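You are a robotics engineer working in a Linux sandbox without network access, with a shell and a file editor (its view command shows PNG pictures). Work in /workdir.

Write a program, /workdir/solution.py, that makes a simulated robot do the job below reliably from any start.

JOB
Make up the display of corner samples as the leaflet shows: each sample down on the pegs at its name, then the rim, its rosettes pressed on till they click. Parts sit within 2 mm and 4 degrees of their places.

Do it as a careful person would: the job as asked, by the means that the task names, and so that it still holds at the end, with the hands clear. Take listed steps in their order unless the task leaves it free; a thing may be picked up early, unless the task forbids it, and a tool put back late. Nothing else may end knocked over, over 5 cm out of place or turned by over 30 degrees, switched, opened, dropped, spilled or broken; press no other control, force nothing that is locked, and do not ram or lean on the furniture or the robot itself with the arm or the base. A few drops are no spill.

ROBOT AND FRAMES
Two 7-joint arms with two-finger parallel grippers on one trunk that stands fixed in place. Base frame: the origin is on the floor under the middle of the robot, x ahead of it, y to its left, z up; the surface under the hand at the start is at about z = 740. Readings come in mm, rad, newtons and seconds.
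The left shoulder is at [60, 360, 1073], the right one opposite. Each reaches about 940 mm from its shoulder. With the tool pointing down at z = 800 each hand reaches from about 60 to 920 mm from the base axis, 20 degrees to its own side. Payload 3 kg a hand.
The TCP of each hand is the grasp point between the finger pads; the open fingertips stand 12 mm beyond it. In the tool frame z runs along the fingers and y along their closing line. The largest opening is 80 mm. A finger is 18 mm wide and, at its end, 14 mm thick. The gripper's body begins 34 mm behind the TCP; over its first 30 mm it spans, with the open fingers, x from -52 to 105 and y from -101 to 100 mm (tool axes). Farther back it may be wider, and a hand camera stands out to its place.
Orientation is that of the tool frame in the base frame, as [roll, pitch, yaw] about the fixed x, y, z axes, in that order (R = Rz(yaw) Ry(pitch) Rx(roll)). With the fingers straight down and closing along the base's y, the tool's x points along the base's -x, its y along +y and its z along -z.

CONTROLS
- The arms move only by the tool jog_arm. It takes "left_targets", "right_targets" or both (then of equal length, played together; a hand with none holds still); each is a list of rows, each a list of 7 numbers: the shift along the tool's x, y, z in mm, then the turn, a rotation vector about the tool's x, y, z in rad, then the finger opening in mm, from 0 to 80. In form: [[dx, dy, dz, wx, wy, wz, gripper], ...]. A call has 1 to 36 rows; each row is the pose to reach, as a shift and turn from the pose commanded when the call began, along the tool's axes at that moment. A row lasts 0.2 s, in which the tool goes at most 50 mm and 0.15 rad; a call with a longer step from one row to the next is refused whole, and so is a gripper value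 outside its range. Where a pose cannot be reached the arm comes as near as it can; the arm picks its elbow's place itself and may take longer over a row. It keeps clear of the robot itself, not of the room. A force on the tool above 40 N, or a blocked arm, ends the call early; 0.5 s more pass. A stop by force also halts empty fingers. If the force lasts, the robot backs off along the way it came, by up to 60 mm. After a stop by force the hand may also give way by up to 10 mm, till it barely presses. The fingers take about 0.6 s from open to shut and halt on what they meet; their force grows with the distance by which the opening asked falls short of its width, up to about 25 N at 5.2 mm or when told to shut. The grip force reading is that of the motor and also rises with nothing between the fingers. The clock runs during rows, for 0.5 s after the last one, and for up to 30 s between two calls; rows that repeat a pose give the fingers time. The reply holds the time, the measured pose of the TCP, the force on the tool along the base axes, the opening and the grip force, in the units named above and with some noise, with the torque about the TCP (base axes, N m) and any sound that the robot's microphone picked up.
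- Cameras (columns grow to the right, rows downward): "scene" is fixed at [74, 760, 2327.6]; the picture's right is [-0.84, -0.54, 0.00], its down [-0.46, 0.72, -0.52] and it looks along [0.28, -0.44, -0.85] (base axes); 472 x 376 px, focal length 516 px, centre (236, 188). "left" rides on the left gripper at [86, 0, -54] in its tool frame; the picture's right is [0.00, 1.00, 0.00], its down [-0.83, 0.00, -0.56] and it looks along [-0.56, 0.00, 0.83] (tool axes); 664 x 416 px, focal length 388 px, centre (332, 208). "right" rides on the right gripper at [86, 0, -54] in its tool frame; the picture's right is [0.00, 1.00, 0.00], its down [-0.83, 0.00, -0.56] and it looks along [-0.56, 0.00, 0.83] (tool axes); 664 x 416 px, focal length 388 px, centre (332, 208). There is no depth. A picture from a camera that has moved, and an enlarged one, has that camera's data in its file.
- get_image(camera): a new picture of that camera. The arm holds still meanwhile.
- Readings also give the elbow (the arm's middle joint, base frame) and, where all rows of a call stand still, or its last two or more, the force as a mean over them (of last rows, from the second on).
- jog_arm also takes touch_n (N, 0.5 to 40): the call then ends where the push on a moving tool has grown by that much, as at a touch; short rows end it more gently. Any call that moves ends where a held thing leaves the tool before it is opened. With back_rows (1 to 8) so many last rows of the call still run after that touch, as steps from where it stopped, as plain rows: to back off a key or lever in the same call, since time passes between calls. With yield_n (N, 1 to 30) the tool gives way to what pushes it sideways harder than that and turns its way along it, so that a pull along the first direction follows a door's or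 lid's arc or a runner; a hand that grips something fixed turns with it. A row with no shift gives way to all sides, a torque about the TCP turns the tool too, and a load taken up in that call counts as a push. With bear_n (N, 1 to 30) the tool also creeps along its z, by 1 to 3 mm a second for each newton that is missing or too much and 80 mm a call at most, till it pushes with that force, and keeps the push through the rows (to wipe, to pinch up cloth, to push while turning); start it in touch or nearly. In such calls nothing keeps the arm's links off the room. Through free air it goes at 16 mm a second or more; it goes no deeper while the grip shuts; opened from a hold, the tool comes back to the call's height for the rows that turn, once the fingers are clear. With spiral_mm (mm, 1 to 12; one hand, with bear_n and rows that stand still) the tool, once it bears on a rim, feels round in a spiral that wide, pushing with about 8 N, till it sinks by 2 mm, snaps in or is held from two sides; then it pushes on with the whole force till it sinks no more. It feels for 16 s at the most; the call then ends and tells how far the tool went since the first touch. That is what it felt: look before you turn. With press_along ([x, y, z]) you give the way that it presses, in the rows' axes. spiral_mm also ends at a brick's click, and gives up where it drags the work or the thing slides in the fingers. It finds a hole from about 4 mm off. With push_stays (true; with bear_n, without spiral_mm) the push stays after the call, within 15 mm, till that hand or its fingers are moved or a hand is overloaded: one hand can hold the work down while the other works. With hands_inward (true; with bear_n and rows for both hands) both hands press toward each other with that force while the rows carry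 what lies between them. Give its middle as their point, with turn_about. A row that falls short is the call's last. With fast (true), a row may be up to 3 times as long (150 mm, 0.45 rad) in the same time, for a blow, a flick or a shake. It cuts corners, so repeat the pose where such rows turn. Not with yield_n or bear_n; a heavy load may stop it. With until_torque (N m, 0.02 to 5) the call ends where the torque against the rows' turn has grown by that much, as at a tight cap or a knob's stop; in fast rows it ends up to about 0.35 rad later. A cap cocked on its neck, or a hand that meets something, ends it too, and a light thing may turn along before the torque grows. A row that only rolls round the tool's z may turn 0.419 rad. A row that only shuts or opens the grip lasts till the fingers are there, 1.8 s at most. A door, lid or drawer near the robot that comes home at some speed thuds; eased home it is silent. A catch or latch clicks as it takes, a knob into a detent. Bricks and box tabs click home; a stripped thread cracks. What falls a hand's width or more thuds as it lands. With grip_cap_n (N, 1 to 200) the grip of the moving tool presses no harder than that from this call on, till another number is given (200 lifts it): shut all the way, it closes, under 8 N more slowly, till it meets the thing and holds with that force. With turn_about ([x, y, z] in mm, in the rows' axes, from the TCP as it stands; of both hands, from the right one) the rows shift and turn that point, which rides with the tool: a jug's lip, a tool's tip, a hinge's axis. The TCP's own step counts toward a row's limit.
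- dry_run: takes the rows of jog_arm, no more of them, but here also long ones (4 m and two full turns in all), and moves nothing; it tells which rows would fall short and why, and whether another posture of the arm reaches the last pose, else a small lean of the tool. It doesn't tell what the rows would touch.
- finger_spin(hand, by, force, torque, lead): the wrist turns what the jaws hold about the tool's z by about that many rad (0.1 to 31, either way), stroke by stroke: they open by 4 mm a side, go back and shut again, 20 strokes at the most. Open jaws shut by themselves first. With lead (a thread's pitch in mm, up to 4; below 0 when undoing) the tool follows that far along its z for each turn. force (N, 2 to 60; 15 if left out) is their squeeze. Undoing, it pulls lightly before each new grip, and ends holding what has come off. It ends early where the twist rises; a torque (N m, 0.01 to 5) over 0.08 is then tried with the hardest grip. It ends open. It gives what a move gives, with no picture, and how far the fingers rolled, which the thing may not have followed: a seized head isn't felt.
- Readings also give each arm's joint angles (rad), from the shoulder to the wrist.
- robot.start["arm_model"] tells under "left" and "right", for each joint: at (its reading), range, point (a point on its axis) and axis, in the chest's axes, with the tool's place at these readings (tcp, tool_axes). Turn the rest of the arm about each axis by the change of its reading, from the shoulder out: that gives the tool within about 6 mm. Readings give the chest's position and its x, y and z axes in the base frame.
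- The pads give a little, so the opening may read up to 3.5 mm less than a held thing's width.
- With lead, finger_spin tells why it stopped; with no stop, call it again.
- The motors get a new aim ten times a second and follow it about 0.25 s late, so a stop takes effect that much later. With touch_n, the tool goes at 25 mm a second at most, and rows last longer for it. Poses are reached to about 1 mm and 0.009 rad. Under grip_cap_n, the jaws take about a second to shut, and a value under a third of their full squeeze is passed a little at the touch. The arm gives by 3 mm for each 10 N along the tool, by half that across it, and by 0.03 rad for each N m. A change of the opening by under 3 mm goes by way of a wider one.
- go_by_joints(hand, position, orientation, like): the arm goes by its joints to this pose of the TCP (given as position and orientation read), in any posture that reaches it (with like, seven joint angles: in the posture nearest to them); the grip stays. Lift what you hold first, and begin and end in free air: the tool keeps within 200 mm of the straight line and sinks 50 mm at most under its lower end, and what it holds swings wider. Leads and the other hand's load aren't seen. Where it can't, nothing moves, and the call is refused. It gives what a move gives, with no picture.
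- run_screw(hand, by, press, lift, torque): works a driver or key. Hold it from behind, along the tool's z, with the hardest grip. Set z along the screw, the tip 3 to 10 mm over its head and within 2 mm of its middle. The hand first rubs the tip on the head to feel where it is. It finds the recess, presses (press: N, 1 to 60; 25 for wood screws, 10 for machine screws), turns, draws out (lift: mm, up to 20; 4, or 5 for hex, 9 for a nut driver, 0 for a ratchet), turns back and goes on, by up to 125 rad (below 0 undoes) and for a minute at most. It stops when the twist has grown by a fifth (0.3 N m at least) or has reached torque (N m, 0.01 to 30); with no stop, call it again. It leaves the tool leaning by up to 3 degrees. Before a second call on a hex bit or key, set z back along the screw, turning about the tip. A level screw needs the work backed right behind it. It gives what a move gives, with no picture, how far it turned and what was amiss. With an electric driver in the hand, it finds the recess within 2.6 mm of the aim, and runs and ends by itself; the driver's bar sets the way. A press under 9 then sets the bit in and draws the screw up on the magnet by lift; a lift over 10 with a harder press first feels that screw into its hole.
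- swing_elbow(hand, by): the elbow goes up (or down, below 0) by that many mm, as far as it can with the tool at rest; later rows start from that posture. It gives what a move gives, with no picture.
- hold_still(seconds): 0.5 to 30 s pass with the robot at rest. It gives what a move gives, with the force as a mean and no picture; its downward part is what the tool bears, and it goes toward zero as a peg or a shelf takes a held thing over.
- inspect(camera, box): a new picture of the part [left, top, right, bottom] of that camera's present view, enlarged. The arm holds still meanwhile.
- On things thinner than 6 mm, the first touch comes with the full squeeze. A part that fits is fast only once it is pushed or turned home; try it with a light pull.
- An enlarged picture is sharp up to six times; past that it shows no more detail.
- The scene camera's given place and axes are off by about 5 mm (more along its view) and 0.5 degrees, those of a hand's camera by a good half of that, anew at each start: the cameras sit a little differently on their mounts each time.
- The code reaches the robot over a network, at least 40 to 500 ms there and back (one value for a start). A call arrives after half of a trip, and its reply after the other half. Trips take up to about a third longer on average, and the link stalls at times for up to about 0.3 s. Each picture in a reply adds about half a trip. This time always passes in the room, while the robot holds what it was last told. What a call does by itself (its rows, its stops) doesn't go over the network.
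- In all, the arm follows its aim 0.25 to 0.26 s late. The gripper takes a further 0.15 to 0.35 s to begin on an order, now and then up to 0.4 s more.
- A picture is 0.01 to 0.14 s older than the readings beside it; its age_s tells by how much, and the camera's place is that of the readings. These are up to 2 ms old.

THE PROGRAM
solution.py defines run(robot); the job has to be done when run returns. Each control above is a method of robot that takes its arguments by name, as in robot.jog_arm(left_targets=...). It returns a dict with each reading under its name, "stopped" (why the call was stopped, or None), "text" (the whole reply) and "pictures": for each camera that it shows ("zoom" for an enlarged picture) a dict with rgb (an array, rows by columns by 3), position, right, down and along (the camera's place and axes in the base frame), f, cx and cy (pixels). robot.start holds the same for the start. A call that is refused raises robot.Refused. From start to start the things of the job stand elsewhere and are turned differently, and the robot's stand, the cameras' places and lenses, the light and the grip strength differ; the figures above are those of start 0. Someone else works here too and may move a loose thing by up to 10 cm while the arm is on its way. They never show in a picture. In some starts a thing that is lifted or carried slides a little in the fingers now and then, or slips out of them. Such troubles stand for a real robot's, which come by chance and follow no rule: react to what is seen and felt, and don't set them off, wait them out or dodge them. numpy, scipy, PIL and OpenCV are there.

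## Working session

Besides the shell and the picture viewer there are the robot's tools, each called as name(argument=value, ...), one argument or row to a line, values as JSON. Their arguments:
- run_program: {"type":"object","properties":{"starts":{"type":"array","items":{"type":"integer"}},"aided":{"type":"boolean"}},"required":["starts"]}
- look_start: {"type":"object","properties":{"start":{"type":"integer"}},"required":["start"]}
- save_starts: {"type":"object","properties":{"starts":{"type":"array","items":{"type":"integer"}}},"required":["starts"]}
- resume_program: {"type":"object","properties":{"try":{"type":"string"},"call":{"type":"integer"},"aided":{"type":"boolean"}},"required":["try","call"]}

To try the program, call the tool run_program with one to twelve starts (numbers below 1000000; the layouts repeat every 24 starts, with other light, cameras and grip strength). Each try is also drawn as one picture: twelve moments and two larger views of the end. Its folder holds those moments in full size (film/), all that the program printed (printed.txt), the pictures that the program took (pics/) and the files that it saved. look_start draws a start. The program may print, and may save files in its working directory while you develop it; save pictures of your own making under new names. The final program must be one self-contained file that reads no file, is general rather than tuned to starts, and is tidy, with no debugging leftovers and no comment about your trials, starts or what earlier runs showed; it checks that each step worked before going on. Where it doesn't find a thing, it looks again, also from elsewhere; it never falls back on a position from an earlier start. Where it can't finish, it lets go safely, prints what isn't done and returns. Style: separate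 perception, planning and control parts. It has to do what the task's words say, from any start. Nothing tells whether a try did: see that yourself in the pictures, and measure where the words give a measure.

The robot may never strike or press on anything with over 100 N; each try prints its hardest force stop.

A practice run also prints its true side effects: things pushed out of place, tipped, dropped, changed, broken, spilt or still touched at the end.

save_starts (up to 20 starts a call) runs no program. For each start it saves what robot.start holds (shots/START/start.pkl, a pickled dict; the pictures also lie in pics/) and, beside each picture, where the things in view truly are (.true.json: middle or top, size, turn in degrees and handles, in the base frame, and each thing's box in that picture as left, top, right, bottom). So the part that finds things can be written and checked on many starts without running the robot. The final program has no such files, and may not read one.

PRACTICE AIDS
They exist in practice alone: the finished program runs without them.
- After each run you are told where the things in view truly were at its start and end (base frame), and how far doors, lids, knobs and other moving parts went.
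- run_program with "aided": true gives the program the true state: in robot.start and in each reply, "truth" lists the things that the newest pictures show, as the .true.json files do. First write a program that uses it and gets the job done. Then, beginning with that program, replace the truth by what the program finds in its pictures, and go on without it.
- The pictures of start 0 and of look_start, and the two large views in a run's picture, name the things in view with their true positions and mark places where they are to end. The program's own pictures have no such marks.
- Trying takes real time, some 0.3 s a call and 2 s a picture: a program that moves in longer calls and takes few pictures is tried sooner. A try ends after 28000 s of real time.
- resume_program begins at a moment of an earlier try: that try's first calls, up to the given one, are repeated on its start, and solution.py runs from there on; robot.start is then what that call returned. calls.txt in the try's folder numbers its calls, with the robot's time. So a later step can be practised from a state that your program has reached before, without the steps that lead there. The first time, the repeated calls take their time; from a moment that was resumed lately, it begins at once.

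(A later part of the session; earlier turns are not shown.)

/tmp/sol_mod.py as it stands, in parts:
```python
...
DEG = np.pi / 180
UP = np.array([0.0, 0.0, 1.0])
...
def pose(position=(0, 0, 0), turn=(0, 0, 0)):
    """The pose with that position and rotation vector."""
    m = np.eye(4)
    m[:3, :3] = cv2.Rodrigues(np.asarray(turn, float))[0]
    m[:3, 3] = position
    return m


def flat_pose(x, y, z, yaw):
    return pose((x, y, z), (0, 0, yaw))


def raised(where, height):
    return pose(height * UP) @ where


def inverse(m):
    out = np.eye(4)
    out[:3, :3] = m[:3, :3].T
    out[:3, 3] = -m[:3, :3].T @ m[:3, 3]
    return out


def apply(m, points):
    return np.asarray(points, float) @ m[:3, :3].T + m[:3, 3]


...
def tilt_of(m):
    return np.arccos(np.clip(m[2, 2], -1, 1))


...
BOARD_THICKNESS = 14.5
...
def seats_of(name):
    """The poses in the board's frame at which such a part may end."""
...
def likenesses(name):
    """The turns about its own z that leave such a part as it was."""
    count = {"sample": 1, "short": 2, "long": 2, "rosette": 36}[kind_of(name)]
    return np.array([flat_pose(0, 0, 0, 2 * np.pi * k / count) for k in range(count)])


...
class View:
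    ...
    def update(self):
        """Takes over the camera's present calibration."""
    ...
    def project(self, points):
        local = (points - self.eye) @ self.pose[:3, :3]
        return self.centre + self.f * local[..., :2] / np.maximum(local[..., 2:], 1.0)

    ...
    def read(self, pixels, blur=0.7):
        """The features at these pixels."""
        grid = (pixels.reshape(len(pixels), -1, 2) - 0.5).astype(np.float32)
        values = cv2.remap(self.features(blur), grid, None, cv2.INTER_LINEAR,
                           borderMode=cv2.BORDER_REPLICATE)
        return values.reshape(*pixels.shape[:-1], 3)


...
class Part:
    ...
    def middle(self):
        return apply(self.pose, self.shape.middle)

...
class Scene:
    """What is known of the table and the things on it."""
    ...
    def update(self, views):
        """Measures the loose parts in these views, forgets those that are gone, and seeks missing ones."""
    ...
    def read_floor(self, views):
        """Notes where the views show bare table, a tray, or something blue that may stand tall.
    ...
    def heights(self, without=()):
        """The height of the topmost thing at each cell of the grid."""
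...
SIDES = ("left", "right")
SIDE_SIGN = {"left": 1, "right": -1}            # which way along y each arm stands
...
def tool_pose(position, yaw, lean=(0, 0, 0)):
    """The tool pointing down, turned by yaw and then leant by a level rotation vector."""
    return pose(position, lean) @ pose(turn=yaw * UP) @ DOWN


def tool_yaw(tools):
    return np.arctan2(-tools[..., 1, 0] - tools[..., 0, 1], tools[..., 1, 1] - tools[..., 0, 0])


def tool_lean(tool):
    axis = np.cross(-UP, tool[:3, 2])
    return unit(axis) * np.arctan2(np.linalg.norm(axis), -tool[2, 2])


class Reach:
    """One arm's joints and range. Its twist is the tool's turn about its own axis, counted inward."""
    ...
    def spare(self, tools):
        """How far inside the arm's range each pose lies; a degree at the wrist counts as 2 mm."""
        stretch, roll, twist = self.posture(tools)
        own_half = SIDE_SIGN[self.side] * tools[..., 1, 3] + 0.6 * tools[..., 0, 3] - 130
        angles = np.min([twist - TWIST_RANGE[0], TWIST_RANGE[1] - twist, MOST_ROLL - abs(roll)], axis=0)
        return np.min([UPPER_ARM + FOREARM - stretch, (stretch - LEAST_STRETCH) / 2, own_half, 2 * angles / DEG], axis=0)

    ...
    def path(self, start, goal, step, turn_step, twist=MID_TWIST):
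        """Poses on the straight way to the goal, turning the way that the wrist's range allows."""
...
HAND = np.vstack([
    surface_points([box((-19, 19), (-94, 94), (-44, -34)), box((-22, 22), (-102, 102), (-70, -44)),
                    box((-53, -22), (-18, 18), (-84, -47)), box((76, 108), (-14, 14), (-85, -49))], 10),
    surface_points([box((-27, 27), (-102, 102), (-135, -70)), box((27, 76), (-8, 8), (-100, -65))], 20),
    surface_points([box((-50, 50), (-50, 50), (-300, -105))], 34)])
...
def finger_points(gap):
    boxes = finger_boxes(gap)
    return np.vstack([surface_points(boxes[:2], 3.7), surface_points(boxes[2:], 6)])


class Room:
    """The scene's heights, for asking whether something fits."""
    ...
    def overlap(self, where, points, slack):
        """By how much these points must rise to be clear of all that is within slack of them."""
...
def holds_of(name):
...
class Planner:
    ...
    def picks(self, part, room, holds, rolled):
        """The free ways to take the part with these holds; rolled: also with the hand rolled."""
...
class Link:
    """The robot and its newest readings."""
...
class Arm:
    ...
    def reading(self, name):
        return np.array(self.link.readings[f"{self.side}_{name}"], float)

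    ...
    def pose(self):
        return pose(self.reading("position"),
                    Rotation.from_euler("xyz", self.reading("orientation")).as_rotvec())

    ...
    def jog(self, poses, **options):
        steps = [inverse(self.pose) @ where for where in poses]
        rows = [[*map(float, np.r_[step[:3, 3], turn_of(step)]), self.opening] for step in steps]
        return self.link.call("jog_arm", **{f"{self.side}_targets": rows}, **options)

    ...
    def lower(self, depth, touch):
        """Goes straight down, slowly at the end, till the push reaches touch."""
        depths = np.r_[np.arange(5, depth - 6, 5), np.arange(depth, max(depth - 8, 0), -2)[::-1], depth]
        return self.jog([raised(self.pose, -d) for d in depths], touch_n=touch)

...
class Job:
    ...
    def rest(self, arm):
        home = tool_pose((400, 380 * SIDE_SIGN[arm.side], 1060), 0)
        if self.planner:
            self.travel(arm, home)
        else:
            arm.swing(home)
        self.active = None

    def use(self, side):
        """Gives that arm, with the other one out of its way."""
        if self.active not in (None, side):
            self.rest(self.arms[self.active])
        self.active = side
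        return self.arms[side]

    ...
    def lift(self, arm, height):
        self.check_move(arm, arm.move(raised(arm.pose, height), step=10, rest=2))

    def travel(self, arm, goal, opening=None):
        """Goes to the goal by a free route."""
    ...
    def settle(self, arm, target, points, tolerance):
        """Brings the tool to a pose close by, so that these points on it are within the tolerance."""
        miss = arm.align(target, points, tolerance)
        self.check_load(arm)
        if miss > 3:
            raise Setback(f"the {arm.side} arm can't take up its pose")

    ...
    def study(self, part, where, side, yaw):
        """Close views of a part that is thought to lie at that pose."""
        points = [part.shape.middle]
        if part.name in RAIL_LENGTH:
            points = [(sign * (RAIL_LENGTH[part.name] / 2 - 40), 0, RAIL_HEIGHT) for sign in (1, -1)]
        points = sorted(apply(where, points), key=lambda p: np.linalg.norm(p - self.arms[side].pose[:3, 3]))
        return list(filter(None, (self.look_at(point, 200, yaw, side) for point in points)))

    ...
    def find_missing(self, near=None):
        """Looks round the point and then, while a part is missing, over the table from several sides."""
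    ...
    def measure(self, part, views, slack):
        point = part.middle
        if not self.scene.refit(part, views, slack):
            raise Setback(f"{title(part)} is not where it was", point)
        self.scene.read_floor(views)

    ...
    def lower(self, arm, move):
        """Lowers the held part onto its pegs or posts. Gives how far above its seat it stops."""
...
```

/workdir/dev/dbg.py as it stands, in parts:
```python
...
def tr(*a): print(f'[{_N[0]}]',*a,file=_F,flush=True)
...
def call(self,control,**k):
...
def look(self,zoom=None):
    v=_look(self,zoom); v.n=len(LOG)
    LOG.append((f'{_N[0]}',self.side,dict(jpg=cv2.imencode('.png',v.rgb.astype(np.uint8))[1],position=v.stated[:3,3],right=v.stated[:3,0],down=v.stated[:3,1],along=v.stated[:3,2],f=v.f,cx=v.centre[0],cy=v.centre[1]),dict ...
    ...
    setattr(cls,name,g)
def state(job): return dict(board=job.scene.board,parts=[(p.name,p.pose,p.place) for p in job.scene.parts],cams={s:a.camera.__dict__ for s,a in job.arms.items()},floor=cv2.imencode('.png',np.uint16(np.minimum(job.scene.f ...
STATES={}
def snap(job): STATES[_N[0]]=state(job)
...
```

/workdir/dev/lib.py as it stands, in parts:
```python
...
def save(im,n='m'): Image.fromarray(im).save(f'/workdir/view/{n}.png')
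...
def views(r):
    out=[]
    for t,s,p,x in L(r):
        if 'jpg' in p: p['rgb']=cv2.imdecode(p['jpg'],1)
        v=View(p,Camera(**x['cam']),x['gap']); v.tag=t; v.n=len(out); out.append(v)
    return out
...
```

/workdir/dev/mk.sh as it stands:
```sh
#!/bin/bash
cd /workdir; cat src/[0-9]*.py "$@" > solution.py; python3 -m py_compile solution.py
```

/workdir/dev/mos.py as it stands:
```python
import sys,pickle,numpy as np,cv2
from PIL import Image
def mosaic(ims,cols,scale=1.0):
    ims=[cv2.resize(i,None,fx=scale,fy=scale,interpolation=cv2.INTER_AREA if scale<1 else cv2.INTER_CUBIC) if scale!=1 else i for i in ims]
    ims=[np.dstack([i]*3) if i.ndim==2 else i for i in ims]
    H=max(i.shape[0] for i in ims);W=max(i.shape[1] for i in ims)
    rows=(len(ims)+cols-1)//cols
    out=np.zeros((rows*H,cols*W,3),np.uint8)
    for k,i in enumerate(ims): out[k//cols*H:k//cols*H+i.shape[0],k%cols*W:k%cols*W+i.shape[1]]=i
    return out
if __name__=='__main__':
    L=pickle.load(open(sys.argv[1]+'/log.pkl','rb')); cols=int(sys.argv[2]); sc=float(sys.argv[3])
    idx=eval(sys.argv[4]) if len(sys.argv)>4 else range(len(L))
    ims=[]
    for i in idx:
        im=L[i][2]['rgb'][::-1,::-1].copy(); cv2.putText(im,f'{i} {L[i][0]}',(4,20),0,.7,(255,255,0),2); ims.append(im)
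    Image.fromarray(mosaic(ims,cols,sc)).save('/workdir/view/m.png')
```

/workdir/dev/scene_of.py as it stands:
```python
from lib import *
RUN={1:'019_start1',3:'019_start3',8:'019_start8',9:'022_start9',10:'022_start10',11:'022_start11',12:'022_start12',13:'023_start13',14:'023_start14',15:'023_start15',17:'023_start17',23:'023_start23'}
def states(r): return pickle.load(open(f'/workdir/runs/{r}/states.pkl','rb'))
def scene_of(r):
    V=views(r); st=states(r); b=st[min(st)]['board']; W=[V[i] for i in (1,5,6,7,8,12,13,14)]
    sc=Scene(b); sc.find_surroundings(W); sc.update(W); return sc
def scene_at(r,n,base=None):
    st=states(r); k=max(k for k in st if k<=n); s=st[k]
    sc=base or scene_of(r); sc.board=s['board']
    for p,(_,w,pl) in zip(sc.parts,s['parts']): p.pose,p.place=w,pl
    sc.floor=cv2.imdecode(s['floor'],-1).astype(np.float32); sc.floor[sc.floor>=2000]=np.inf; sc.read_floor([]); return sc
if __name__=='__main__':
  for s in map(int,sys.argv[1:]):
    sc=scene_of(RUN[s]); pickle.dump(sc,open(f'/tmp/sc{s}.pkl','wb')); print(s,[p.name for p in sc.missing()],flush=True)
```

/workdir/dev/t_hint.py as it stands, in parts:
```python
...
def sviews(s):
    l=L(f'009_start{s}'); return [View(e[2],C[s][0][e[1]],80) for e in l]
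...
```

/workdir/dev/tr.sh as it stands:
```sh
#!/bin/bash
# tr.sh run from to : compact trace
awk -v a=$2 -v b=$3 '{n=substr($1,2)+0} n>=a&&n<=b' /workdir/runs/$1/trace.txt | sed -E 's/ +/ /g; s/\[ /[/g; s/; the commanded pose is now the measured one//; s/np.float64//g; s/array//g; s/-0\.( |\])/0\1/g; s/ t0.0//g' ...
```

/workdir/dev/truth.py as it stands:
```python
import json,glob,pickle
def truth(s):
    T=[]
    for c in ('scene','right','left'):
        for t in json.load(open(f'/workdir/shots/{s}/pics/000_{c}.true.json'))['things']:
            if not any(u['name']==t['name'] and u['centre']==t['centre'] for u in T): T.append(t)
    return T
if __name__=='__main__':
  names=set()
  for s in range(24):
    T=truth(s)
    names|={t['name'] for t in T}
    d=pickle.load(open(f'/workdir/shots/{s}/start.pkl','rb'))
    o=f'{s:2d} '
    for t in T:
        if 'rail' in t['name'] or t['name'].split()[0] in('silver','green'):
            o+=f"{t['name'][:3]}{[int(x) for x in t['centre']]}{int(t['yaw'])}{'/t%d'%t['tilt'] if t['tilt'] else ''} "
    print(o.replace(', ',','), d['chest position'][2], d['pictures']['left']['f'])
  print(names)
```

View /workdir/view/m.png

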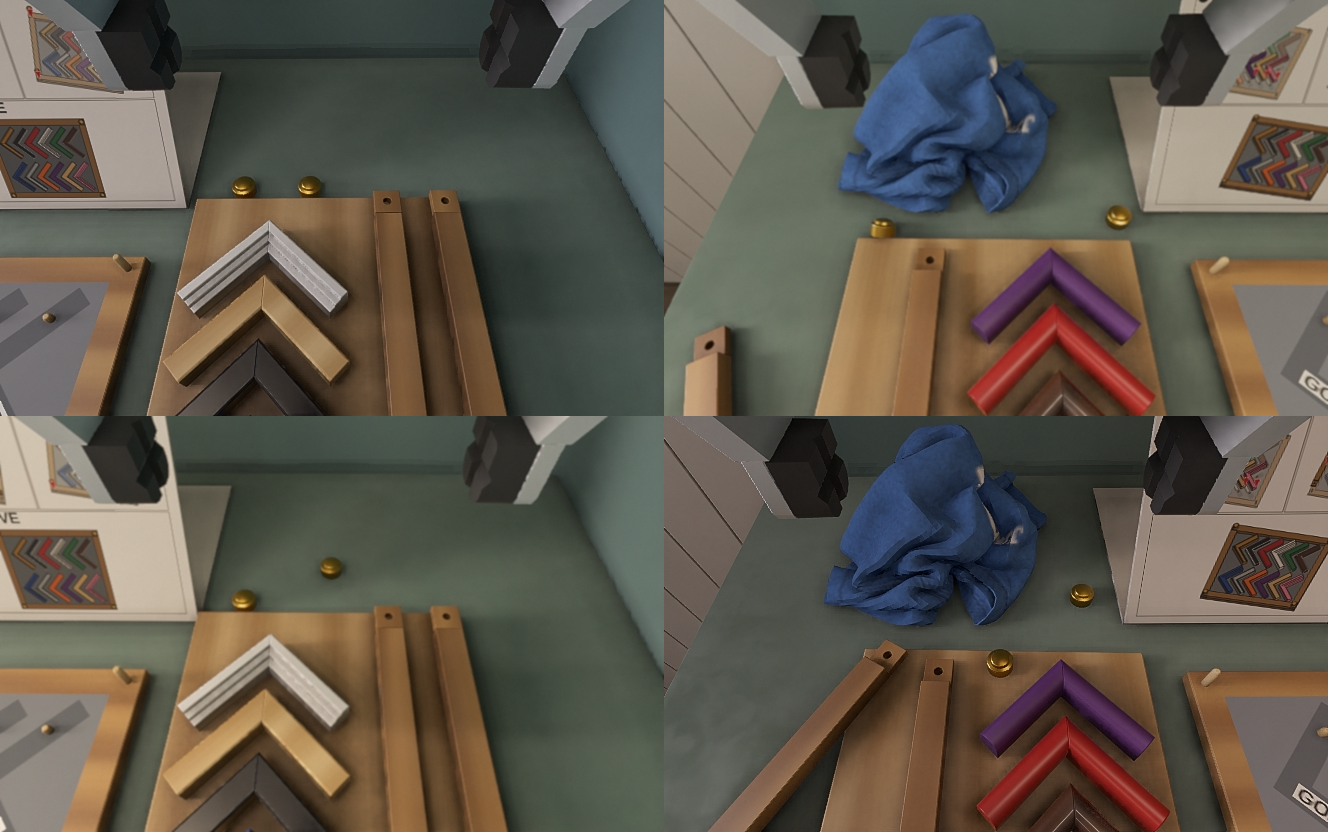

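```bash
cd /workdir/dev; rm -rf scenes; cat > t_ros3.py <<'E'
from lib import *
ST=pickle.load(open('/workdir/shots/0/start.pkl','rb')); R={s:Reach(s,ST) for s in SIDES}
def load(s):
    sc=pickle.load(open(f'/tmp/sc{s}.pkl','rb')); cnt={}
    for p in sc.parts:
        if p.name!='rosette':
            if p.pose is not None and p.pose[2,3]>sc.table+9 and tilt_of(p.pose)<.01:
                pass
            k=cnt.get(p.name,0); cnt[p.name]=k+1; p.pose=sc.board@seats_of(p.name)[k]; p.place=k
    return sc
if __name__=='__main__':
  for s in map(int,sys.argv[1:]):
    sc=load(s); pl=Planner(sc,R); o=[]
    for part in sc.parts[16:]:
        if part.pose is None: o.append('missing'); continue
        room=Room(sc,[part]); P=sorted(pl.picks(part,room,holds_of('rosette'),False),key=lambda p:p.cost)
        loc=apply(inverse(sc.leaflet),part.middle)
        if not P or P[0].cost>2.5: o.append(f'{part.middle[:2].round()} d{loc[0]:.0f} a{abs(loc[1])-210:.0f} '+(f'c{P[0].cost:.0f} l{np.linalg.norm(tool_lean(P[0].tool))/DEG:.0f} y{tool_yaw(P[0].tool)/DEG:.0f} o{P[0].opening} s{R[P[0].side].spare(P[0].tool):.0f} n{len(P)}' if P else 'NONE'))
    print(s,' | '.join(o),flush=True)
E
export OMP_NUM_THREADS=1; python3 t_ros3.py $(seq 0 11) > /tmp/a.txt & sleep 2; python3 t_ros3.py $(seq 12 23) > /tmp/b.txt; wait; cat /tmp/a.txt /tmp/b.txt
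```

```text
0 [ 921. -330.] d75 a68 NONE
1 [ 880. -313.] d23 a38 NONE | [ 922. -391.] d64 a116 c6 l26 y180 o37 s6 n18 | missing
2 [886. 273.] d28 a29 c10 l38 y110 o37 s3 n1 | [ 892. -277.] d34 a101 c5 l32 y180 o37 s41 n10
3 [ 889. -308.] d32 a33 NONE | [ 891. -365.] d33 a89 c3 l20 y10 o37 s24 n15 | [909. 192.] d52 a48 NONE
4 
5 [ 903. -497.] d56 a177 c5 l26 y170 o37 s14 n33
6 [ 915. -408.] d39 a164 c5 l26 y-180 o37 s12 n30 | [ 875. -349.] d1 a103 NONE
7 [ 883. -490.] d12 a141 c4 l26 y0 o37 s34 n6 | [ 918. -412.] d48 a65 c8 l26 y20 o33 s4 n7
8 [ 905. -304.] d70 a46 c11 l43 y-140 o33 s28 n2 | [ 904. -439.] d72 a181 c4 l26 y170 o37 s20 n46
9 [ 877. -391.] d33 a120 c4 l20 y180 o33 s38 n9
10 [ 921. -374.] d51 a68 c9 l38 y-150 o37 s10 n6 | [ 910. -417.] d40 a110 c8 l26 y30 o33 s5 n20
11 [ 928. -324.] d71 a48 c11 l43 y-140 o37 s6 n1 | [915. 174.] d58 a29 NONE
12 [ 900. -462.] d43 a136 c4 l26 y170 o37 s22 n44 | [816. 230.] d-42 a136 NONE | [874. 120.] d17 a26 c9 l32 y120 o33 s8 n3
13 [ 895. -378.] d33 a209 c3 l20 y180 o37 s21 n54
14 [ 910. -427.] d46 a170 c5 l26 y180 o37 s15 n37
15 [891. 187.] d33 a33 NONE | [ 880. -314.] d22 a48 NONE
16 [898. 128.] d40 a34 NONE | [ 889. -476.] d33 a151 c3 l20 y170 o37 s18 n36 | [ 905. -364.] d48 a38 c11 l26 y40 o27 s7 n2
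17 [850. 284.] d-7 a40 c4 l26 y180 o37 s73 n5 | [ 879. -209.] d21 a34 NONE | [ 907. -295.] d50 a120 c5 l26 y-180 o37 s18 n34
18 [ 895. -445.] d37 a119 c4 l20 y170 o37 s16 n38 | [ 916. -363.] d59 a38 NONE
19 
20 [903. 228.] d46 a33 NONE | [ 884. -282.] d27 a57 NONE
21 [901. 244.] d-7 a49 c5 l26 y170 o37 s19 n29 | [ 934. -393.] d27 a168 c8 l32 y170 o37 s3 n7
22 [ 889. -223.] d19 a60 c4 l20 y-170 o37 s16 n23 | [892. 293.] d24 a36 c9 l20 y-30 o27 s16 n4 | missing
23 
```

```bash
cd /workdir/dev; cat > t_ros4.py <<'E'
from t_ros3 import *
def clean(sc):
    g=sc.ground-sc.table; tray=np.uint8((g>5)&(g<11.5))
    tray=cv2.morphologyEx(cv2.morphologyEx(tray,cv2.MORPH_CLOSE,np.ones((5,5))),cv2.MORPH_OPEN,np.ones((41,41)))
    sc.ground=np.float32(sc.table+np.where(g>11.5,g,tray*11))
def search(sc,part,rolls,sweeps,offs,leans=np.arange(-28,50,4)):
    room=Room(sc,[part]); side='left' if part.middle[1]>sc.board[1,3] else 'right'; out=[]
    for lean in leans*DEG:
      for roll in np.array(rolls)*DEG:
        for sw in sweeps:
          op=round(21+2*(4+abs(sw)))
          for off in offs:
            t=pose(turn=(roll,0,0))@tool_pose((0,0,0),0,(0,lean,0)); low=apply(t,finger_points(op))[:,2].min(); t[:3,3]=(off,sw,2.2-low)
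            tips=[apply(t,[(x,y,11.5) for x in (-9,9)])[:,2].min() for y in (-10.5,10.5)]
            if max(tips)>6.5: continue
            T=part.pose@likenesses('rosette')@t; sp=R[side].spare(T)
            for k in np.flatnonzero(sp>3):
                if room.overlap(T[k],finger_points(op),2)>-.5: continue
                m=next((m for m in (12,9,7,5,3,2) if room.overlap(T[k],HAND,m)<-min(m,3)),0)
                if m: out.append((min(m,sp[k]/2),m,round(sp[k]),round(lean/DEG),round(roll/DEG),sw,off,round(tool_yaw(T[k])/DEG)))
    return max(out)[1:] if out else None
if __name__=='__main__':
  for s in map(int,sys.argv[1:]):
    sc=load(s); clean(sc); pl=Planner(sc,R)
    for part in sc.parts[16:]:
        if part.pose is None: continue
        loc=apply(inverse(sc.leaflet),part.middle)
        if loc[0]<10 or abs(loc[1])>290: continue
        print(s,f'{part.middle[:2].round()} d{loc[0]:.0f} a{abs(loc[1])-210:.0f}',search(sc,part,[0],[0],[0]),'off',search(sc,part,[0],[0],[-4,4]),'all',search(sc,part,[0,-6,6],[0,-12,12,-24,24],[-4,0,4]),flush=True)
E
export OMP_NUM_THREADS=1; python3 t_ros4.py $(seq 0 11) > /tmp/a.txt & sleep 2; python3 t_ros4.py $(seq 12 23) > /tmp/b.txt; wait; cat /tmp/a.txt /tmp/b.txt
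```

```text
0 [ 921. -330.] d75 a68 None off None all (3, 5, 32, 6, 0, 4, -128)
1 [ 880. -313.] d23 a38 None off None all (12, 47, -24, 0, 24, -4, 40)
2 [886. 273.] d28 a29 None off (2, 4, 36, 0, 0, 4, 110) all (12, 24, 40, 0, 24, -4, 110)
3 [ 889. -308.] d32 a33 None off None all (12, 30, 40, 0, -24, 4, -130)
3 [909. 192.] d52 a48 None off (2, 6, 32, 0, 0, 4, 160) all (5, 23, 48, -6, 0, 0, 157)
7 [ 918. -412.] d48 a65 (12, 15, 40, 0, 0, 0, -150) off (12, 18, 40, 0, 0, 4, -150) all (12, 25, 40, 0, -12, 4, -150)
8 [ 905. -304.] d70 a46 (2, 28, 44, 0, 0, 0, -140) off (3, 28, 40, 0, 0, 4, -140) all (12, 26, 44, -6, 0, 4, -142)
9 [ 860. -304.] d15 a33 (12, 71, 32, 0, 0, 0, 180) off (12, 75, -28, 0, 0, -4, 10) all (12, 76, 32, 0, 12, 0, 180)
10 [ 921. -374.] d51 a68 (12, 16, 40, 0, 0, 0, -150) off (12, 19, 40, 0, 0, 4, -150) all (12, 25, 40, 0, -12, 4, -150)
11 [ 928. -324.] d71 a48 (3, 3, 40, 0, 0, 0, -140) off (5, 6, 40, 0, 0, 4, -140) all (3, 14, 44, -6, 0, 4, -152)
11 [915. 174.] d58 a29 None off None all None
12 [874. 120.] d17 a26 (3, 12, 36, 0, 0, 0, 120) off (5, 11, 32, 0, 0, 4, 120) all (12, 32, 36, 0, 24, 4, 120)
15 [891. 187.] d33 a33 None off None all (7, 9, 40, -6, 0, 4, 108)
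15 [ 880. -314.] d22 a48 (12, 59, 36, 0, 0, 0, -180) off (12, 50, 36, 0, 0, 4, -180) all (12, 68, 44, -6, 0, 4, 178)
16 [898. 128.] d40 a34 None off None all (5, 6, 36, 0, 24, -4, 120)
16 [ 905. -364.] d48 a38 None off (7, 7, -24, 0, 0, -4, 40) all (12, 28, 40, 0, 12, 4, -150)
17 [ 879. -209.] d21 a34 None off None all (12, 36, 36, 0, -24, -4, -130)
18 [ 916. -363.] d59 a38 None off None all (9, 23, 44, -6, 0, 4, -152)
20 [903. 228.] d46 a33 None off None all None
20 [ 884. -282.] d27 a57 (7, 51, 36, 0, 0, 0, 180) off (9, 17, 32, 0, 0, -4, -170) all (12, 59, 44, -6, 0, 0, 178)
22 [ 889. -223.] d19 a60 (12, 42, 36, 0, 0, 0, -170) off (12, 45, 36, 0, 0, 4, 180) all (12, 48, 40, 0, -12, 4, -170)
22 [892. 293.] d24 a36 None off (3, 27, -24, 0, 0, -4, -30) all (7, 38, -24, 0, -24, -4, -30)
```

```bash
cd /workdir/dev; cat > t_ros5.py <<'E'
from t_ros4 import *
def press(sc,part,rolls,leans,gaps):
    room=Room(sc,[part]); side='left' if part.middle[1]>sc.board[1,3] else 'right'; out=[]
    for lean in np.array(leans)*DEG:
      for roll in np.array(rolls)*DEG:
        for gap in gaps:
          for sg in ((1,-1) if gap else (0,)):
            t=pose(turn=(roll,0,0))@tool_pose((0,0,0),0,(0,lean,0))
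            c=np.array([(x,y,11.5) for x in (-9,9) for y in ((sg*gap/2,sg*(gap/2+14.5)) if gap else (-14.5,14.5))]); w=apply(t,c); tip=w[w[:,2]<w[:,2].min()+.1].mean(0)
            t[:3,3]=12.6*UP-tip
            T=part.pose@likenesses('rosette')@t; sp=R[side].spare(T)
            for k in np.flatnonzero(sp>3):
                if room.overlap(T[k],finger_points(gap),2)>-.5: continue
                m=next((m for m in (20,16,12,9,7,5,3,2) if room.overlap(T[k],HAND,m)<-min(m,5)),0)
                if m: out.append((min(m,sp[k]/2),m,round(sp[k]),round(lean/DEG),round(roll/DEG),gap*sg,round(tool_yaw(T[k])/DEG)))
    return max(out)[1:] if out else None
if __name__=='__main__':
  for s in map(int,sys.argv[1:]):
    sc=load(s); clean(sc); pl=Planner(sc,R)
    for part in sc.parts[16:]:
        if part.pose is None: continue
        loc=apply(inverse(sc.leaflet),part.middle)
        if loc[0]<25 or abs(loc[1])>280: continue
        A=np.arange(-28,50,4)
        print(s,f'{part.middle[:2].round()} d{loc[0]:.0f} a{abs(loc[1])-210:.0f}','lean',press(sc,part,[0],A,[0,80]),'roll',press(sc,part,np.arange(-32,33,4),[0],[0]),'mix',press(sc,part,np.arange(-32,33,8),A[::2],[0]),flush=True)
E
export OMP_NUM_THREADS=1; python3 t_ros5.py 0 3 7 8 10 11 > /tmp/a.txt & sleep 2; python3 t_ros5.py 15 16 18 20 > /tmp/b.txt; wait; cat /tmp/a.txt /tmp/b.txt; cat > /tmp/a.py <<'E'
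import sys; sys.path.insert(0,'/workdir/dev')
from t_ros4 import *
ims=[]
for s in (11,20,3,16):
    sc=load(s); h=np.clip((sc.heights()-sc.table)*3,0,255).astype(np.uint8); im=cv2.applyColorMap(h,cv2.COLORMAP_TURBO)[...,::-1].copy()
    ims.append(im[700:980,900:1350][::-1,::-1])
save(mosaic(ims,2,1.4))
E
python3 /tmp/a.py
```

```text
0 [ 921. -330.] d75 a68 lean (12, 28, 40, 0, -80, -180) roll (3, 7, 0, -28, 0, 90) mix (12, 10, 36, 8, 0, -137)
3 [ 889. -308.] d32 a33 lean (20, 46, 40, 0, 80, -110) roll (3, 36, 0, -28, 0, 90) mix (16, 32, 20, 24, 0, -96)
3 [909. 192.] d52 a48 lean (16, 29, 36, 0, -80, 120) roll None mix (5, 8, 44, -8, 0, 147)
7 [ 918. -412.] d48 a65 lean (16, 35, 40, 0, 80, -130) roll (3, 8, 0, -28, 0, 90) mix (20, 23, 44, -8, 0, -153)
8 [ 905. -304.] d70 a46 lean (20, 32, 48, 0, 80, -110) roll None mix (16, 21, 44, -16, 0, -146)
10 [ 921. -374.] d51 a68 lean (20, 37, 44, 0, 80, -130) roll (3, 7, 0, -28, 0, 90) mix (20, 24, 44, -8, 0, -153)
11 [ 928. -324.] d71 a48 lean (16, 26, 48, 0, 80, -120) roll None mix (7, 19, 44, -8, 0, -153)
11 [915. 174.] d58 a29 lean (16, 28, 44, 0, -80, 120) roll None mix (3, 3, 44, -16, 0, 113)
15 [891. 187.] d33 a33 lean (20, 43, 36, 0, -80, 120) roll (3, 17, 0, 28, 0, -90) mix (12, 25, 36, -16, 0, 115)
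16 [898. 128.] d40 a34 lean (20, 32, 40, 0, -80, 120) roll None mix (9, 23, 44, 0, 0, 170)
16 [ 905. -364.] d48 a38 lean (20, 42, 44, 0, 80, -120) roll None mix (12, 31, 44, -16, 0, -157)
18 [ 916. -363.] d59 a38 lean (20, 34, 48, 0, 80, -120) roll None mix (12, 20, 44, -16, 0, -157)
20 [903. 228.] d46 a33 lean (16, 40, 40, 0, -80, 120) roll (2, 13, 0, -28, 0, 90) mix (7, 12, 20, -24, 0, 96)
20 [ 884. -282.] d27 a57 lean (20, 53, -28, 0, -80, 60) roll (16, 30, 0, 24, 0, -80) mix (20, 62, 44, -8, 0, 177)
```

View /workdir/view/m.png

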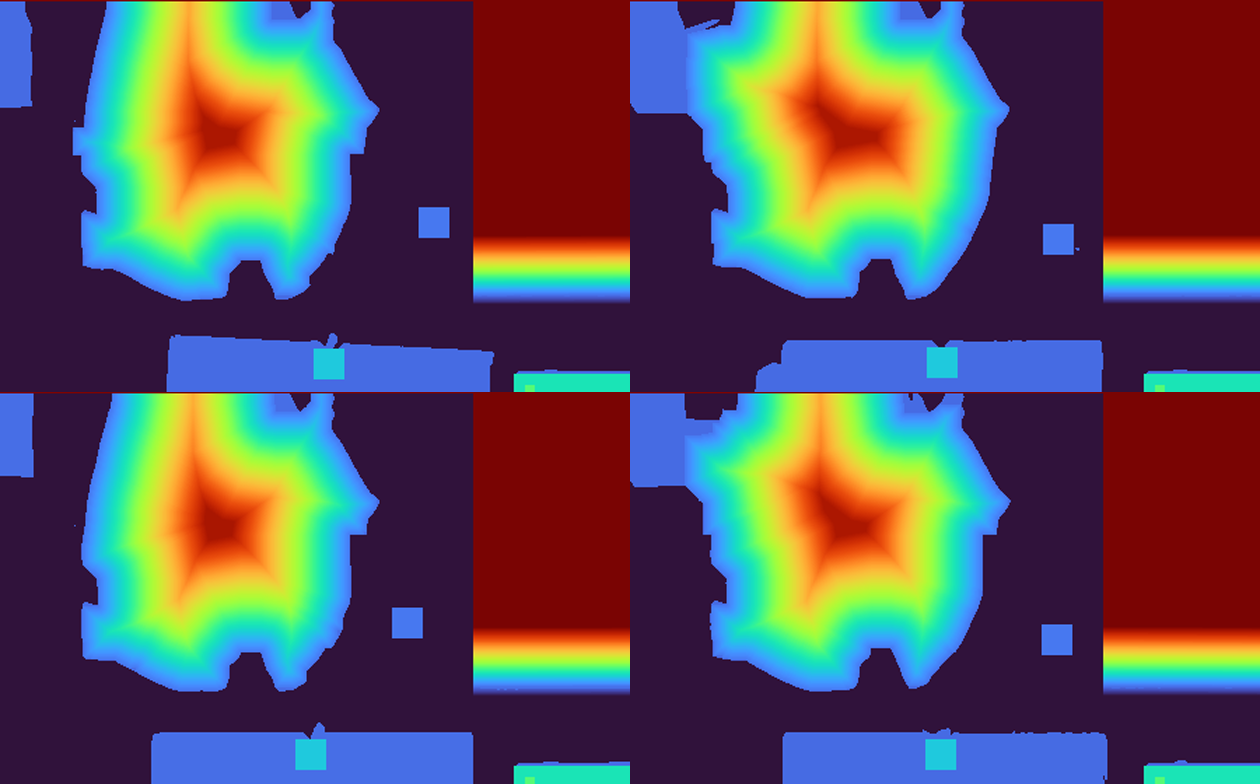

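```bash
cd /workdir/dev; head -20 t_hint.py; cat > /tmp/a.py <<'E'
import sys; sys.path.insert(0,'/workdir/dev')
from t_hint import *
def crop(v,p,r=40,k=5):
    c=v.project(np.array(p,float)); im=cv2.getRectSubPix(np.clip(v.rgb,0,255).astype(np.uint8),(2*r,2*r),tuple(map(float,c)))
    return cv2.resize(im,None,fx=k,fy=k,interpolation=cv2.INTER_CUBIC)[::-1,::-1]
V=sviews(22); V1=views('019_start1')
ims=[crop(V[6],(875,-300,750),80,3),crop(V1[14],(835,335,750),40,6),crop(V1[13],(835,335,750),40,6)]
save(mosaic(ims,3))
E
python3 /tmp/a.py
```

```text
from lib import *
C=pickle.load(open('cals.pkl','rb'))
def sviews(s):
    l=L(f'009_start{s}'); return [View(e[2],C[s][0][e[1]],80) for e in l]
def tr(s):
    T=[tpose(t) for t in truth(s) if 'ros' not in t['name']]
    return T
if __name__=='__main__':
  for s in map(int,sys.argv[1:]):
    V=sviews(s); T=tr(s); H=[]; t0=time.time()
    for i in (0,4,5,6,7,11,12,13): H+=[(*h,i) for h in outline_hints(V[i],['sample','short','long'],760)]
    print(s,len(H),round(time.time()-t0,1))
    H.sort(key=lambda h:-h[0]); keep=[]
    for sc,k,w,i in H:
        sh=SHAPES['black' if k=='sample' else k]; m=apply(w,sh.middle); per=2*np.pi if k=='sample' else np.pi
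        da=lambda a,b:abs((yaw_of(a)-yaw_of(b)+per/2)%per-per/2)
        if any(k==k2 and np.linalg.norm(m-m2)<12 and da(w,w2)<.25 for _,k2,w2,m2,_ in keep): continue
        t=[n for n,u in T if (k==n or (k=='sample' and n not in RAIL_LENGTH)) and np.linalg.norm((m-apply(u,sh.middle))[:2])<10 and da(w,u)<.15]
        keep.append((sc,k,w,m,t[0] if t else '-'))
    for k in ('sample','short','long'): print('  ',k,sum(e[1]==k for e in keep),' '.join(f'{t[:3]}{sc*100:.0f}' for sc,k2,w,m,t in [e for e in keep if e[1]==k][:24 if k=='sample' else 7]))
```

View /workdir/view/m.png

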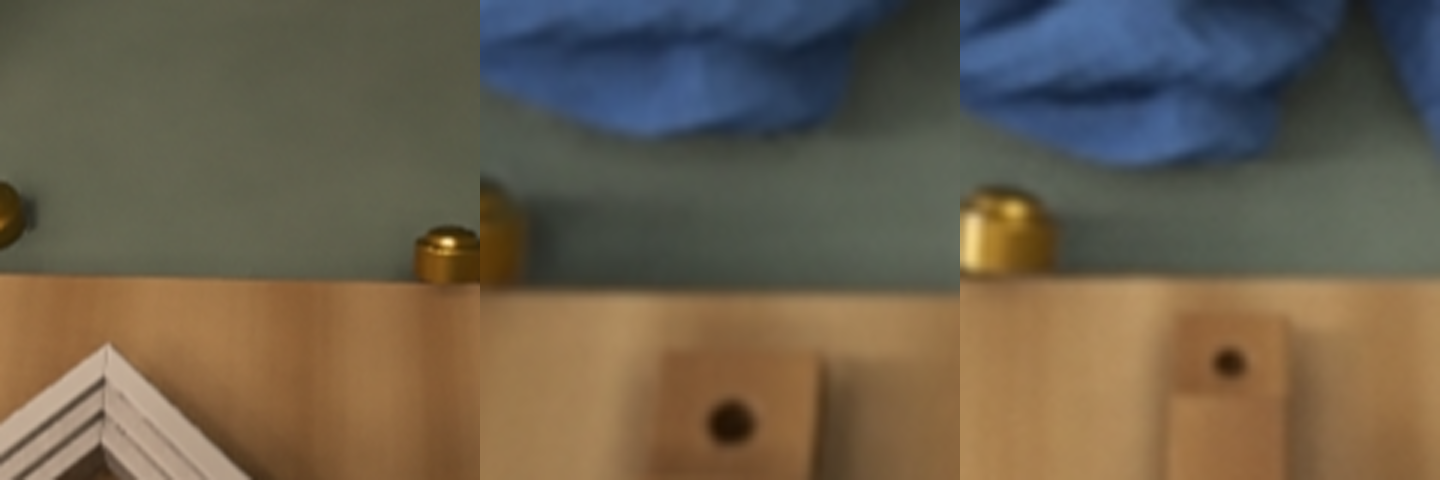

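```bash
cd /workdir/dev; cat > restore.py <<'E'
# restore.py RUN N -> /tmp/rest.py : dev-only code that restores the job's state of that call
from scene_of import *
import base64,zlib
r,n=sys.argv[1],int(sys.argv[2]); st=states(r); k=max(k for k in st if k<=n); s=st[k]; print('states at',list(st),'using',k)
ST=pickle.load(open('/workdir/shots/0/start.pkl','rb')); pic={h:{a:b for a,b in ST['pictures'][h].items() if a!='rgb'} for h in SIDES}
if 'fixed' not in s: s['fixed']=cv2.imencode('.png',np.uint16(scene_of(r).fixed*10))[1]; s['low']=st[min(st)]['board']
blob=base64.b64encode(zlib.compress(pickle.dumps((s,{**{a:b for a,b in ST.items() if a not in('truth','text')},'pictures':pic})))).decode()
open('/tmp/rest.py','w').write(f'''
import base64,zlib
_S,_R=pickle.loads(zlib.decompress(base64.b64decode("{blob}")))
def _init(self,robot,_i=Link.__init__):
    _i(self,robot); self.readings=dict(_R)
Link.__init__=_init
def survey(self):
    self.link.call("hold_still",seconds=0.5); _N[0]+={n}
    for h,a in self.arms.items(): a.camera.__dict__.update(_S['cams'][h]); a.opening=float(np.clip(a.gap,0,80))
    sc=self.scene=Scene(_S['low']); sc.board=_S['board']; sc.leaflet=_S['leaflet']; sc.walls=[]; sc.table_colour=_S['colour']
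    for p,(_,w,pl) in zip(sc.parts,_S['parts']): p.pose,p.place=w,pl
    sc.floor=cv2.imdecode(_S['floor'],-1).astype(np.float32); sc.floor[sc.floor>=2000]=np.inf; sc.read_floor([])
    sc.fixed=cv2.imdecode(_S['fixed'],-1).astype(np.float32)/10
    self.planner=Planner(sc,{{h:a.reach for h,a in self.arms.items()}})
    self.active=min(SIDES,key=lambda h:self.arms[h].pose[2,3]); JOB.append(self); snap(self)
Job.survey=survey
''')
E
python3 - <<'E'
import re
s=open('/workdir/dev/dbg.py').read()
s=s.replace("walls=job.scene.walls,","low=flat_pose(*job.scene.grid.low+(560,800),job.scene.table+BOARD_THICKNESS,0),fixed=cv2.imencode('.png',np.uint16(job.scene.fixed*10))[1],")
open('/workdir/dev/dbg.py','w').write(s)
E
python3 restore.py 022_start11 528; cd ..; dev/tr.sh 022_start11 505 640 150 | grep -v refit
```

```text
states at [56, 83, 138, 185, 216, 233, 249, 267, 284, 301, 324, 339, 361, 383, 409, 449, 460, 494, 532, 559, 589, 610, 616, 617] using 494
[505] took gap 21.4 twist 11 q7 10 elbow [288. -388. 1306.]
[508] inhand True d [0 0.1 -0.9] r [0.0, 0.74, 0.25] [0.95, 0.94] pic 101
[510] lowered 9.2 F [2.6 -0.1 1.3] T [-0.09, -0.04, 0.24] xy [0.6 0.4] al (1, 0.35)
[516] sits long False (('[-1.2 1. 0 ] r[0 0. 0.2]', 0.79), 0.79, [102, 103])
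[522] press [795.7 74.2 768.2] 
[528] press [795.8 -205.8 768.2] 
[532] sits long True (('[-1.5 0.5 0 ] r[0. 0. 0.1]', 0.81), 0.81, [104, 105])
[539] MOVE rosette right [927.8 -323.7 739.7] y0.0 spot [0. 0.] lean 43 open 37 c11.4 spare6 -> 1 [795.8 -236.8 768.2] y110.0 t 1196.7
[543] took gap 19.7 twist -96 q7 -102 elbow [383. -366. 1091.]
[545] !! refused go_by_joints it found no way there; nothing moved {'hand': 'right', 'position': [524.8352374796659, -236.45306438280855, 939.70015064
[552] inhand True d [0.1 0 0. ] r [0.0, 0.0, 0.0] [0.92, 0.94] pic 109
[555] lowered 0.4 F [-3.7 1.3 1.9] T [-0.03, 0.05, 0.0] xy [-0.5 0.2] al (2, 0.3)
[556] !! 1239.4 None {'heard': 'snap'}
[556] snap True [-1. 0.3 -0.5] F [-10. 1.3 14. ]
[559] sits rosette True (('[-0.7 0.4 0. ] r[0. 0. 0.]', 0.85), 0.85, [110])
[567] MOVE rosette right [885.6 -386.7 739.7] y0.0 spot [0. 0.] lean 20 open 37 c2.5 spare29 -> 3 [513.8 -236.9 768.2] y0.0 t 1267.0
[571] took gap 19.6 twist 183 q7 183 elbow [379. -369. 1147.]
[574] inhand True d [-0.2 0.1 0 ] r [-0.0, -0.0, -0.0] [0.9, 0.9] pic 114
[576] lowered 6.7 F [1.5 0.4 -0.9] T [0.0, 0.0, -0.02] xy [-0.2 0.1] al (1, 0.46)
[577] snap False [0.9 0.1 6.5] F [-0.2 -0.5 2.1]
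[581] inhand True d [0. 0. 0] r [-0.0, -0.0, -0.0] [0.9, 0.9] pic 116
[585] lowered 6.6 F [-0.6 0.1 -0.2] T [0.02, 0.03, -0.01] xy [-0.2 -0.4] al (3, 0.37)
[586] !! 1307.7 None {'heard': 'snap'}
[586] snap True [-0.6 -0.1 -0.5] F [-7.2 -1.9 18.5]
[589] sits rosette True (('[-1.2 0. 0 ] r[0. 0. 0.]', 0.76), 0.76, [117])
[595] MOVE rosette left [813.4 249.1 750.7] y-0.0 spot [0. 0.] lean 10 open 37 c0.4 spare69 -> 0 [795.7 105.2 768.2] y0.0 t 1325.2
[599] took gap 19.9 twist 14 q7 14 elbow [360. 317. 1201.]
[602] inhand True d [0.9 0.2 0. ] r [-0.0, -0.0, 0.0] [0.87, 0.87] pic 121
[605] lowered 6.4 F [-0.4 0.5 0.4] T [0.05, 0.01, 0.01] xy [0.3 -0.2] al (2, 0.43)
[606] snap False [3.3 0.7 2.1] F [-0.2 0.8 11.9]
[610] inhand True d [2.6 0. 0.7] r [0.0, 18.48, -0.0] [0.45, 0.77] pic 123
[610] RECOVER a rosette has turned in the fingers
[614] inhand True d [-1.2 0 -0.7] r [-0.0, 6.53, 0.0] [0.77, 0.91] pic 125
[616] !! 1366.8 None {'left hand out of reach, approached as far as the arm can': 'row 4 (row 4: joint 6 at its end (1 is at the shoulder); short by 6
[616] RECOVER something lies where a rosette was to be set aside
[617] RECOVER there is no room to put a rosette down
[617] RECOVER there is no room to put a rosette down
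[617] RECOVER there is no room to put a rosette down
[617] RECOVER there is no room to put a rosette down
[617] RECOVER there is no room to put a rosette down
[617] RECOVER there is no room to put a rosette down
[617] RECOVER the end
[617] END real 931 in calls 810 cpu 83
```

```bash
cd /workdir/dev; python3 restore.py 022_start11 532; cat > x10.py <<'E'
def work(self):
    self.survey(); sc=self.scene
    for near,side,yaw,sg,d,force in (((915,174),'left',120,-1,(-50,0,0),2),((928,-324),'right',-120,1,(-25,-60,0),4)):
        part=min(sc.parts[16:],key=lambda p:np.linalg.norm(p.middle[:2]-near))
        self.measure(part,self.study(part,part.pose,side,0)+self.study(part,part.pose,side,50*DEG*SIDE_SIGN[side]*-1),7.)
        t=tool_pose((0,0,0),0,(0,44*DEG,0)); tip=apply(t,(-9,sg*45.5,11.5)); t[:3,3]=12.6*UP-tip
        tool=flat_pose(*part.pose[:3,3],yaw*DEG)@t; arm=self.use(side); room=Room(sc,[part])
        tr('plan',part.middle,tool[:3,3],'spare',arm.reach.spare(tool),[room.overlap(tool,HAND,m) for m in (4,8,12)],room.overlap(tool,finger_points(80),2))
        self.travel(arm,raised(tool,30),80); self.settle(arm,raised(tool,8),[(0,sg*45.5,11.5)],1.0); arm.look()
        arm.lower(arm.pose[2,3]-tool[2,3]+.5,touch=2); tr('down',(arm.pose-tool)[:3,3],arm.reading('contact_force')); arm.look()
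        r=arm.jog([arm.pose]*3,bear_n=force,press_along=(arm.pose[:3,:3].T@-UP).tolist()); tr('bear',(arm.pose-tool)[:3,3],arm.reading('contact_force'),r['text'][:300])
        p0=arm.pose
        r=arm.jog([pose(np.array(d)*k/15)@p0 for k in range(1,16)],bear_n=force,press_along=(arm.pose[:3,:3].T@-UP).tolist()); tr('drag',(arm.pose-tool)[:3,3],arm.reading('contact_force'),r['stopped']); arm.look()
        self.lift(arm,40); arm.look(); b=part.middle; part.pose=pose(d)@part.pose
        self.find_missing(part.middle); tr('moved',part.pose is not None and part.middle-b)
Job.work=work
E
cd ..; dev/mk.sh dev/dbg.py /tmp/rest.py dev/x10.py
```

```text
states at [56, 83, 138, 185, 216, 233, 249, 267, 284, 301, 324, 339, 361, 383, 409, 449, 460, 494, 532, 559, 589, 610, 616, 617] using 532
```

resume_program(
  try="022_start11",
  call=532,
)

```text
start 11: the program ran to its end; ended at 1279 s after 47 calls; force stops 0; side effects: none; picture: runs/024_start11/film.png
truly, at the start (base frame, mm): gold corner sample middle [569.0, 214.0, 761.0], turned 132.0 degrees; black corner sample middle [679.0, -346.0, 760.0], turned 135.0 degrees; red corner sample middle [706.0, 207.0, 761.0], turned 132.0 degrees; white corner sample middle [770.0, -346.0, 761.0], turned 135.0 degrees; green corner sample middle [542.0, -346.0, 760.0], turned 135.0 degrees; brown corner sample middle [660.0, 210.0, 761.0], turned 132.0 degrees; blue corner sample middle [633.0, -346.0, 761.0], turned 135.0 degrees; silver corner sample middle [524.0, 217.0, 761.0], turned 132.0 degrees; orange corner sample middle [588.0, -346.0, 760.0], turned 135.0 degrees; purple corner sample middle [751.0, 205.0, 761.0], turned 132.0 degrees; beige corner sample middle [724.0, -346.0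, 760.0], turned 135.0 degrees; pink corner sample middle [615.0, 212.0, 761.0], turned 132.0 degrees; short rim rail middle [666.0, 304.0, 758.0], turned -3.0 degrees; long rim rail middle [680.0, -441.0, 758.0], turned 0.0 degrees; short rim rail middle [669.0, 352.0, 758.0], turned -3.0 degrees; long rim rail middle [643.0, -565.0, 747.0], turned 164.0 degrees
truly, at the end (base frame, mm): gold corner sample middle [706.0, 22.0, 764.0], turned -132.0 degrees; black corner sample middle [708.0, -23.0, 763.0], turned -132.0 degrees; red corner sample middle [709.0, -69.0, 764.0], turned -132.0 degrees; white corner sample middle [711.0, -114.0, 764.0], turned -133.0 degrees; green corner sample middle [713.0, -159.0, 763.0], turned -132.0 degrees; brown corner sample middle [715.0, -205.0, 764.0], turned -132.0 degrees; blue corner sample middle [575.0, 16.0, 764.0], turned -132.0 degrees; silver corner sample middle [577.0, -29.0, 764.0], turned -132.0 degrees; orange corner sample middle [579.0, -74.0, 763.0], turned -132.0 degrees; purple corner sample middle [581.0, -120.0, 764.0], turned -132.0 degrees; beige corner sample middle [583.0, -165.0, 763.0], turned -132.0 degrees; pink corner sample middle [585.0, -211.0, 764.0], turned -132.0 degrees; short rim rail middle [652.0, -240.0, 761.0], turned 2.0 degrees; long rim rail middle [782.0, -64.0, 768.0], turned 93.0 degrees; short rim rail middle [636.0, 101.0, 761.0], turned 2.0 degrees; long rim rail middle [503.0, -75.0, 761.0], turned -88.0 degrees
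Not done: a rosette, a rosette, a rosette, a rosette.
```

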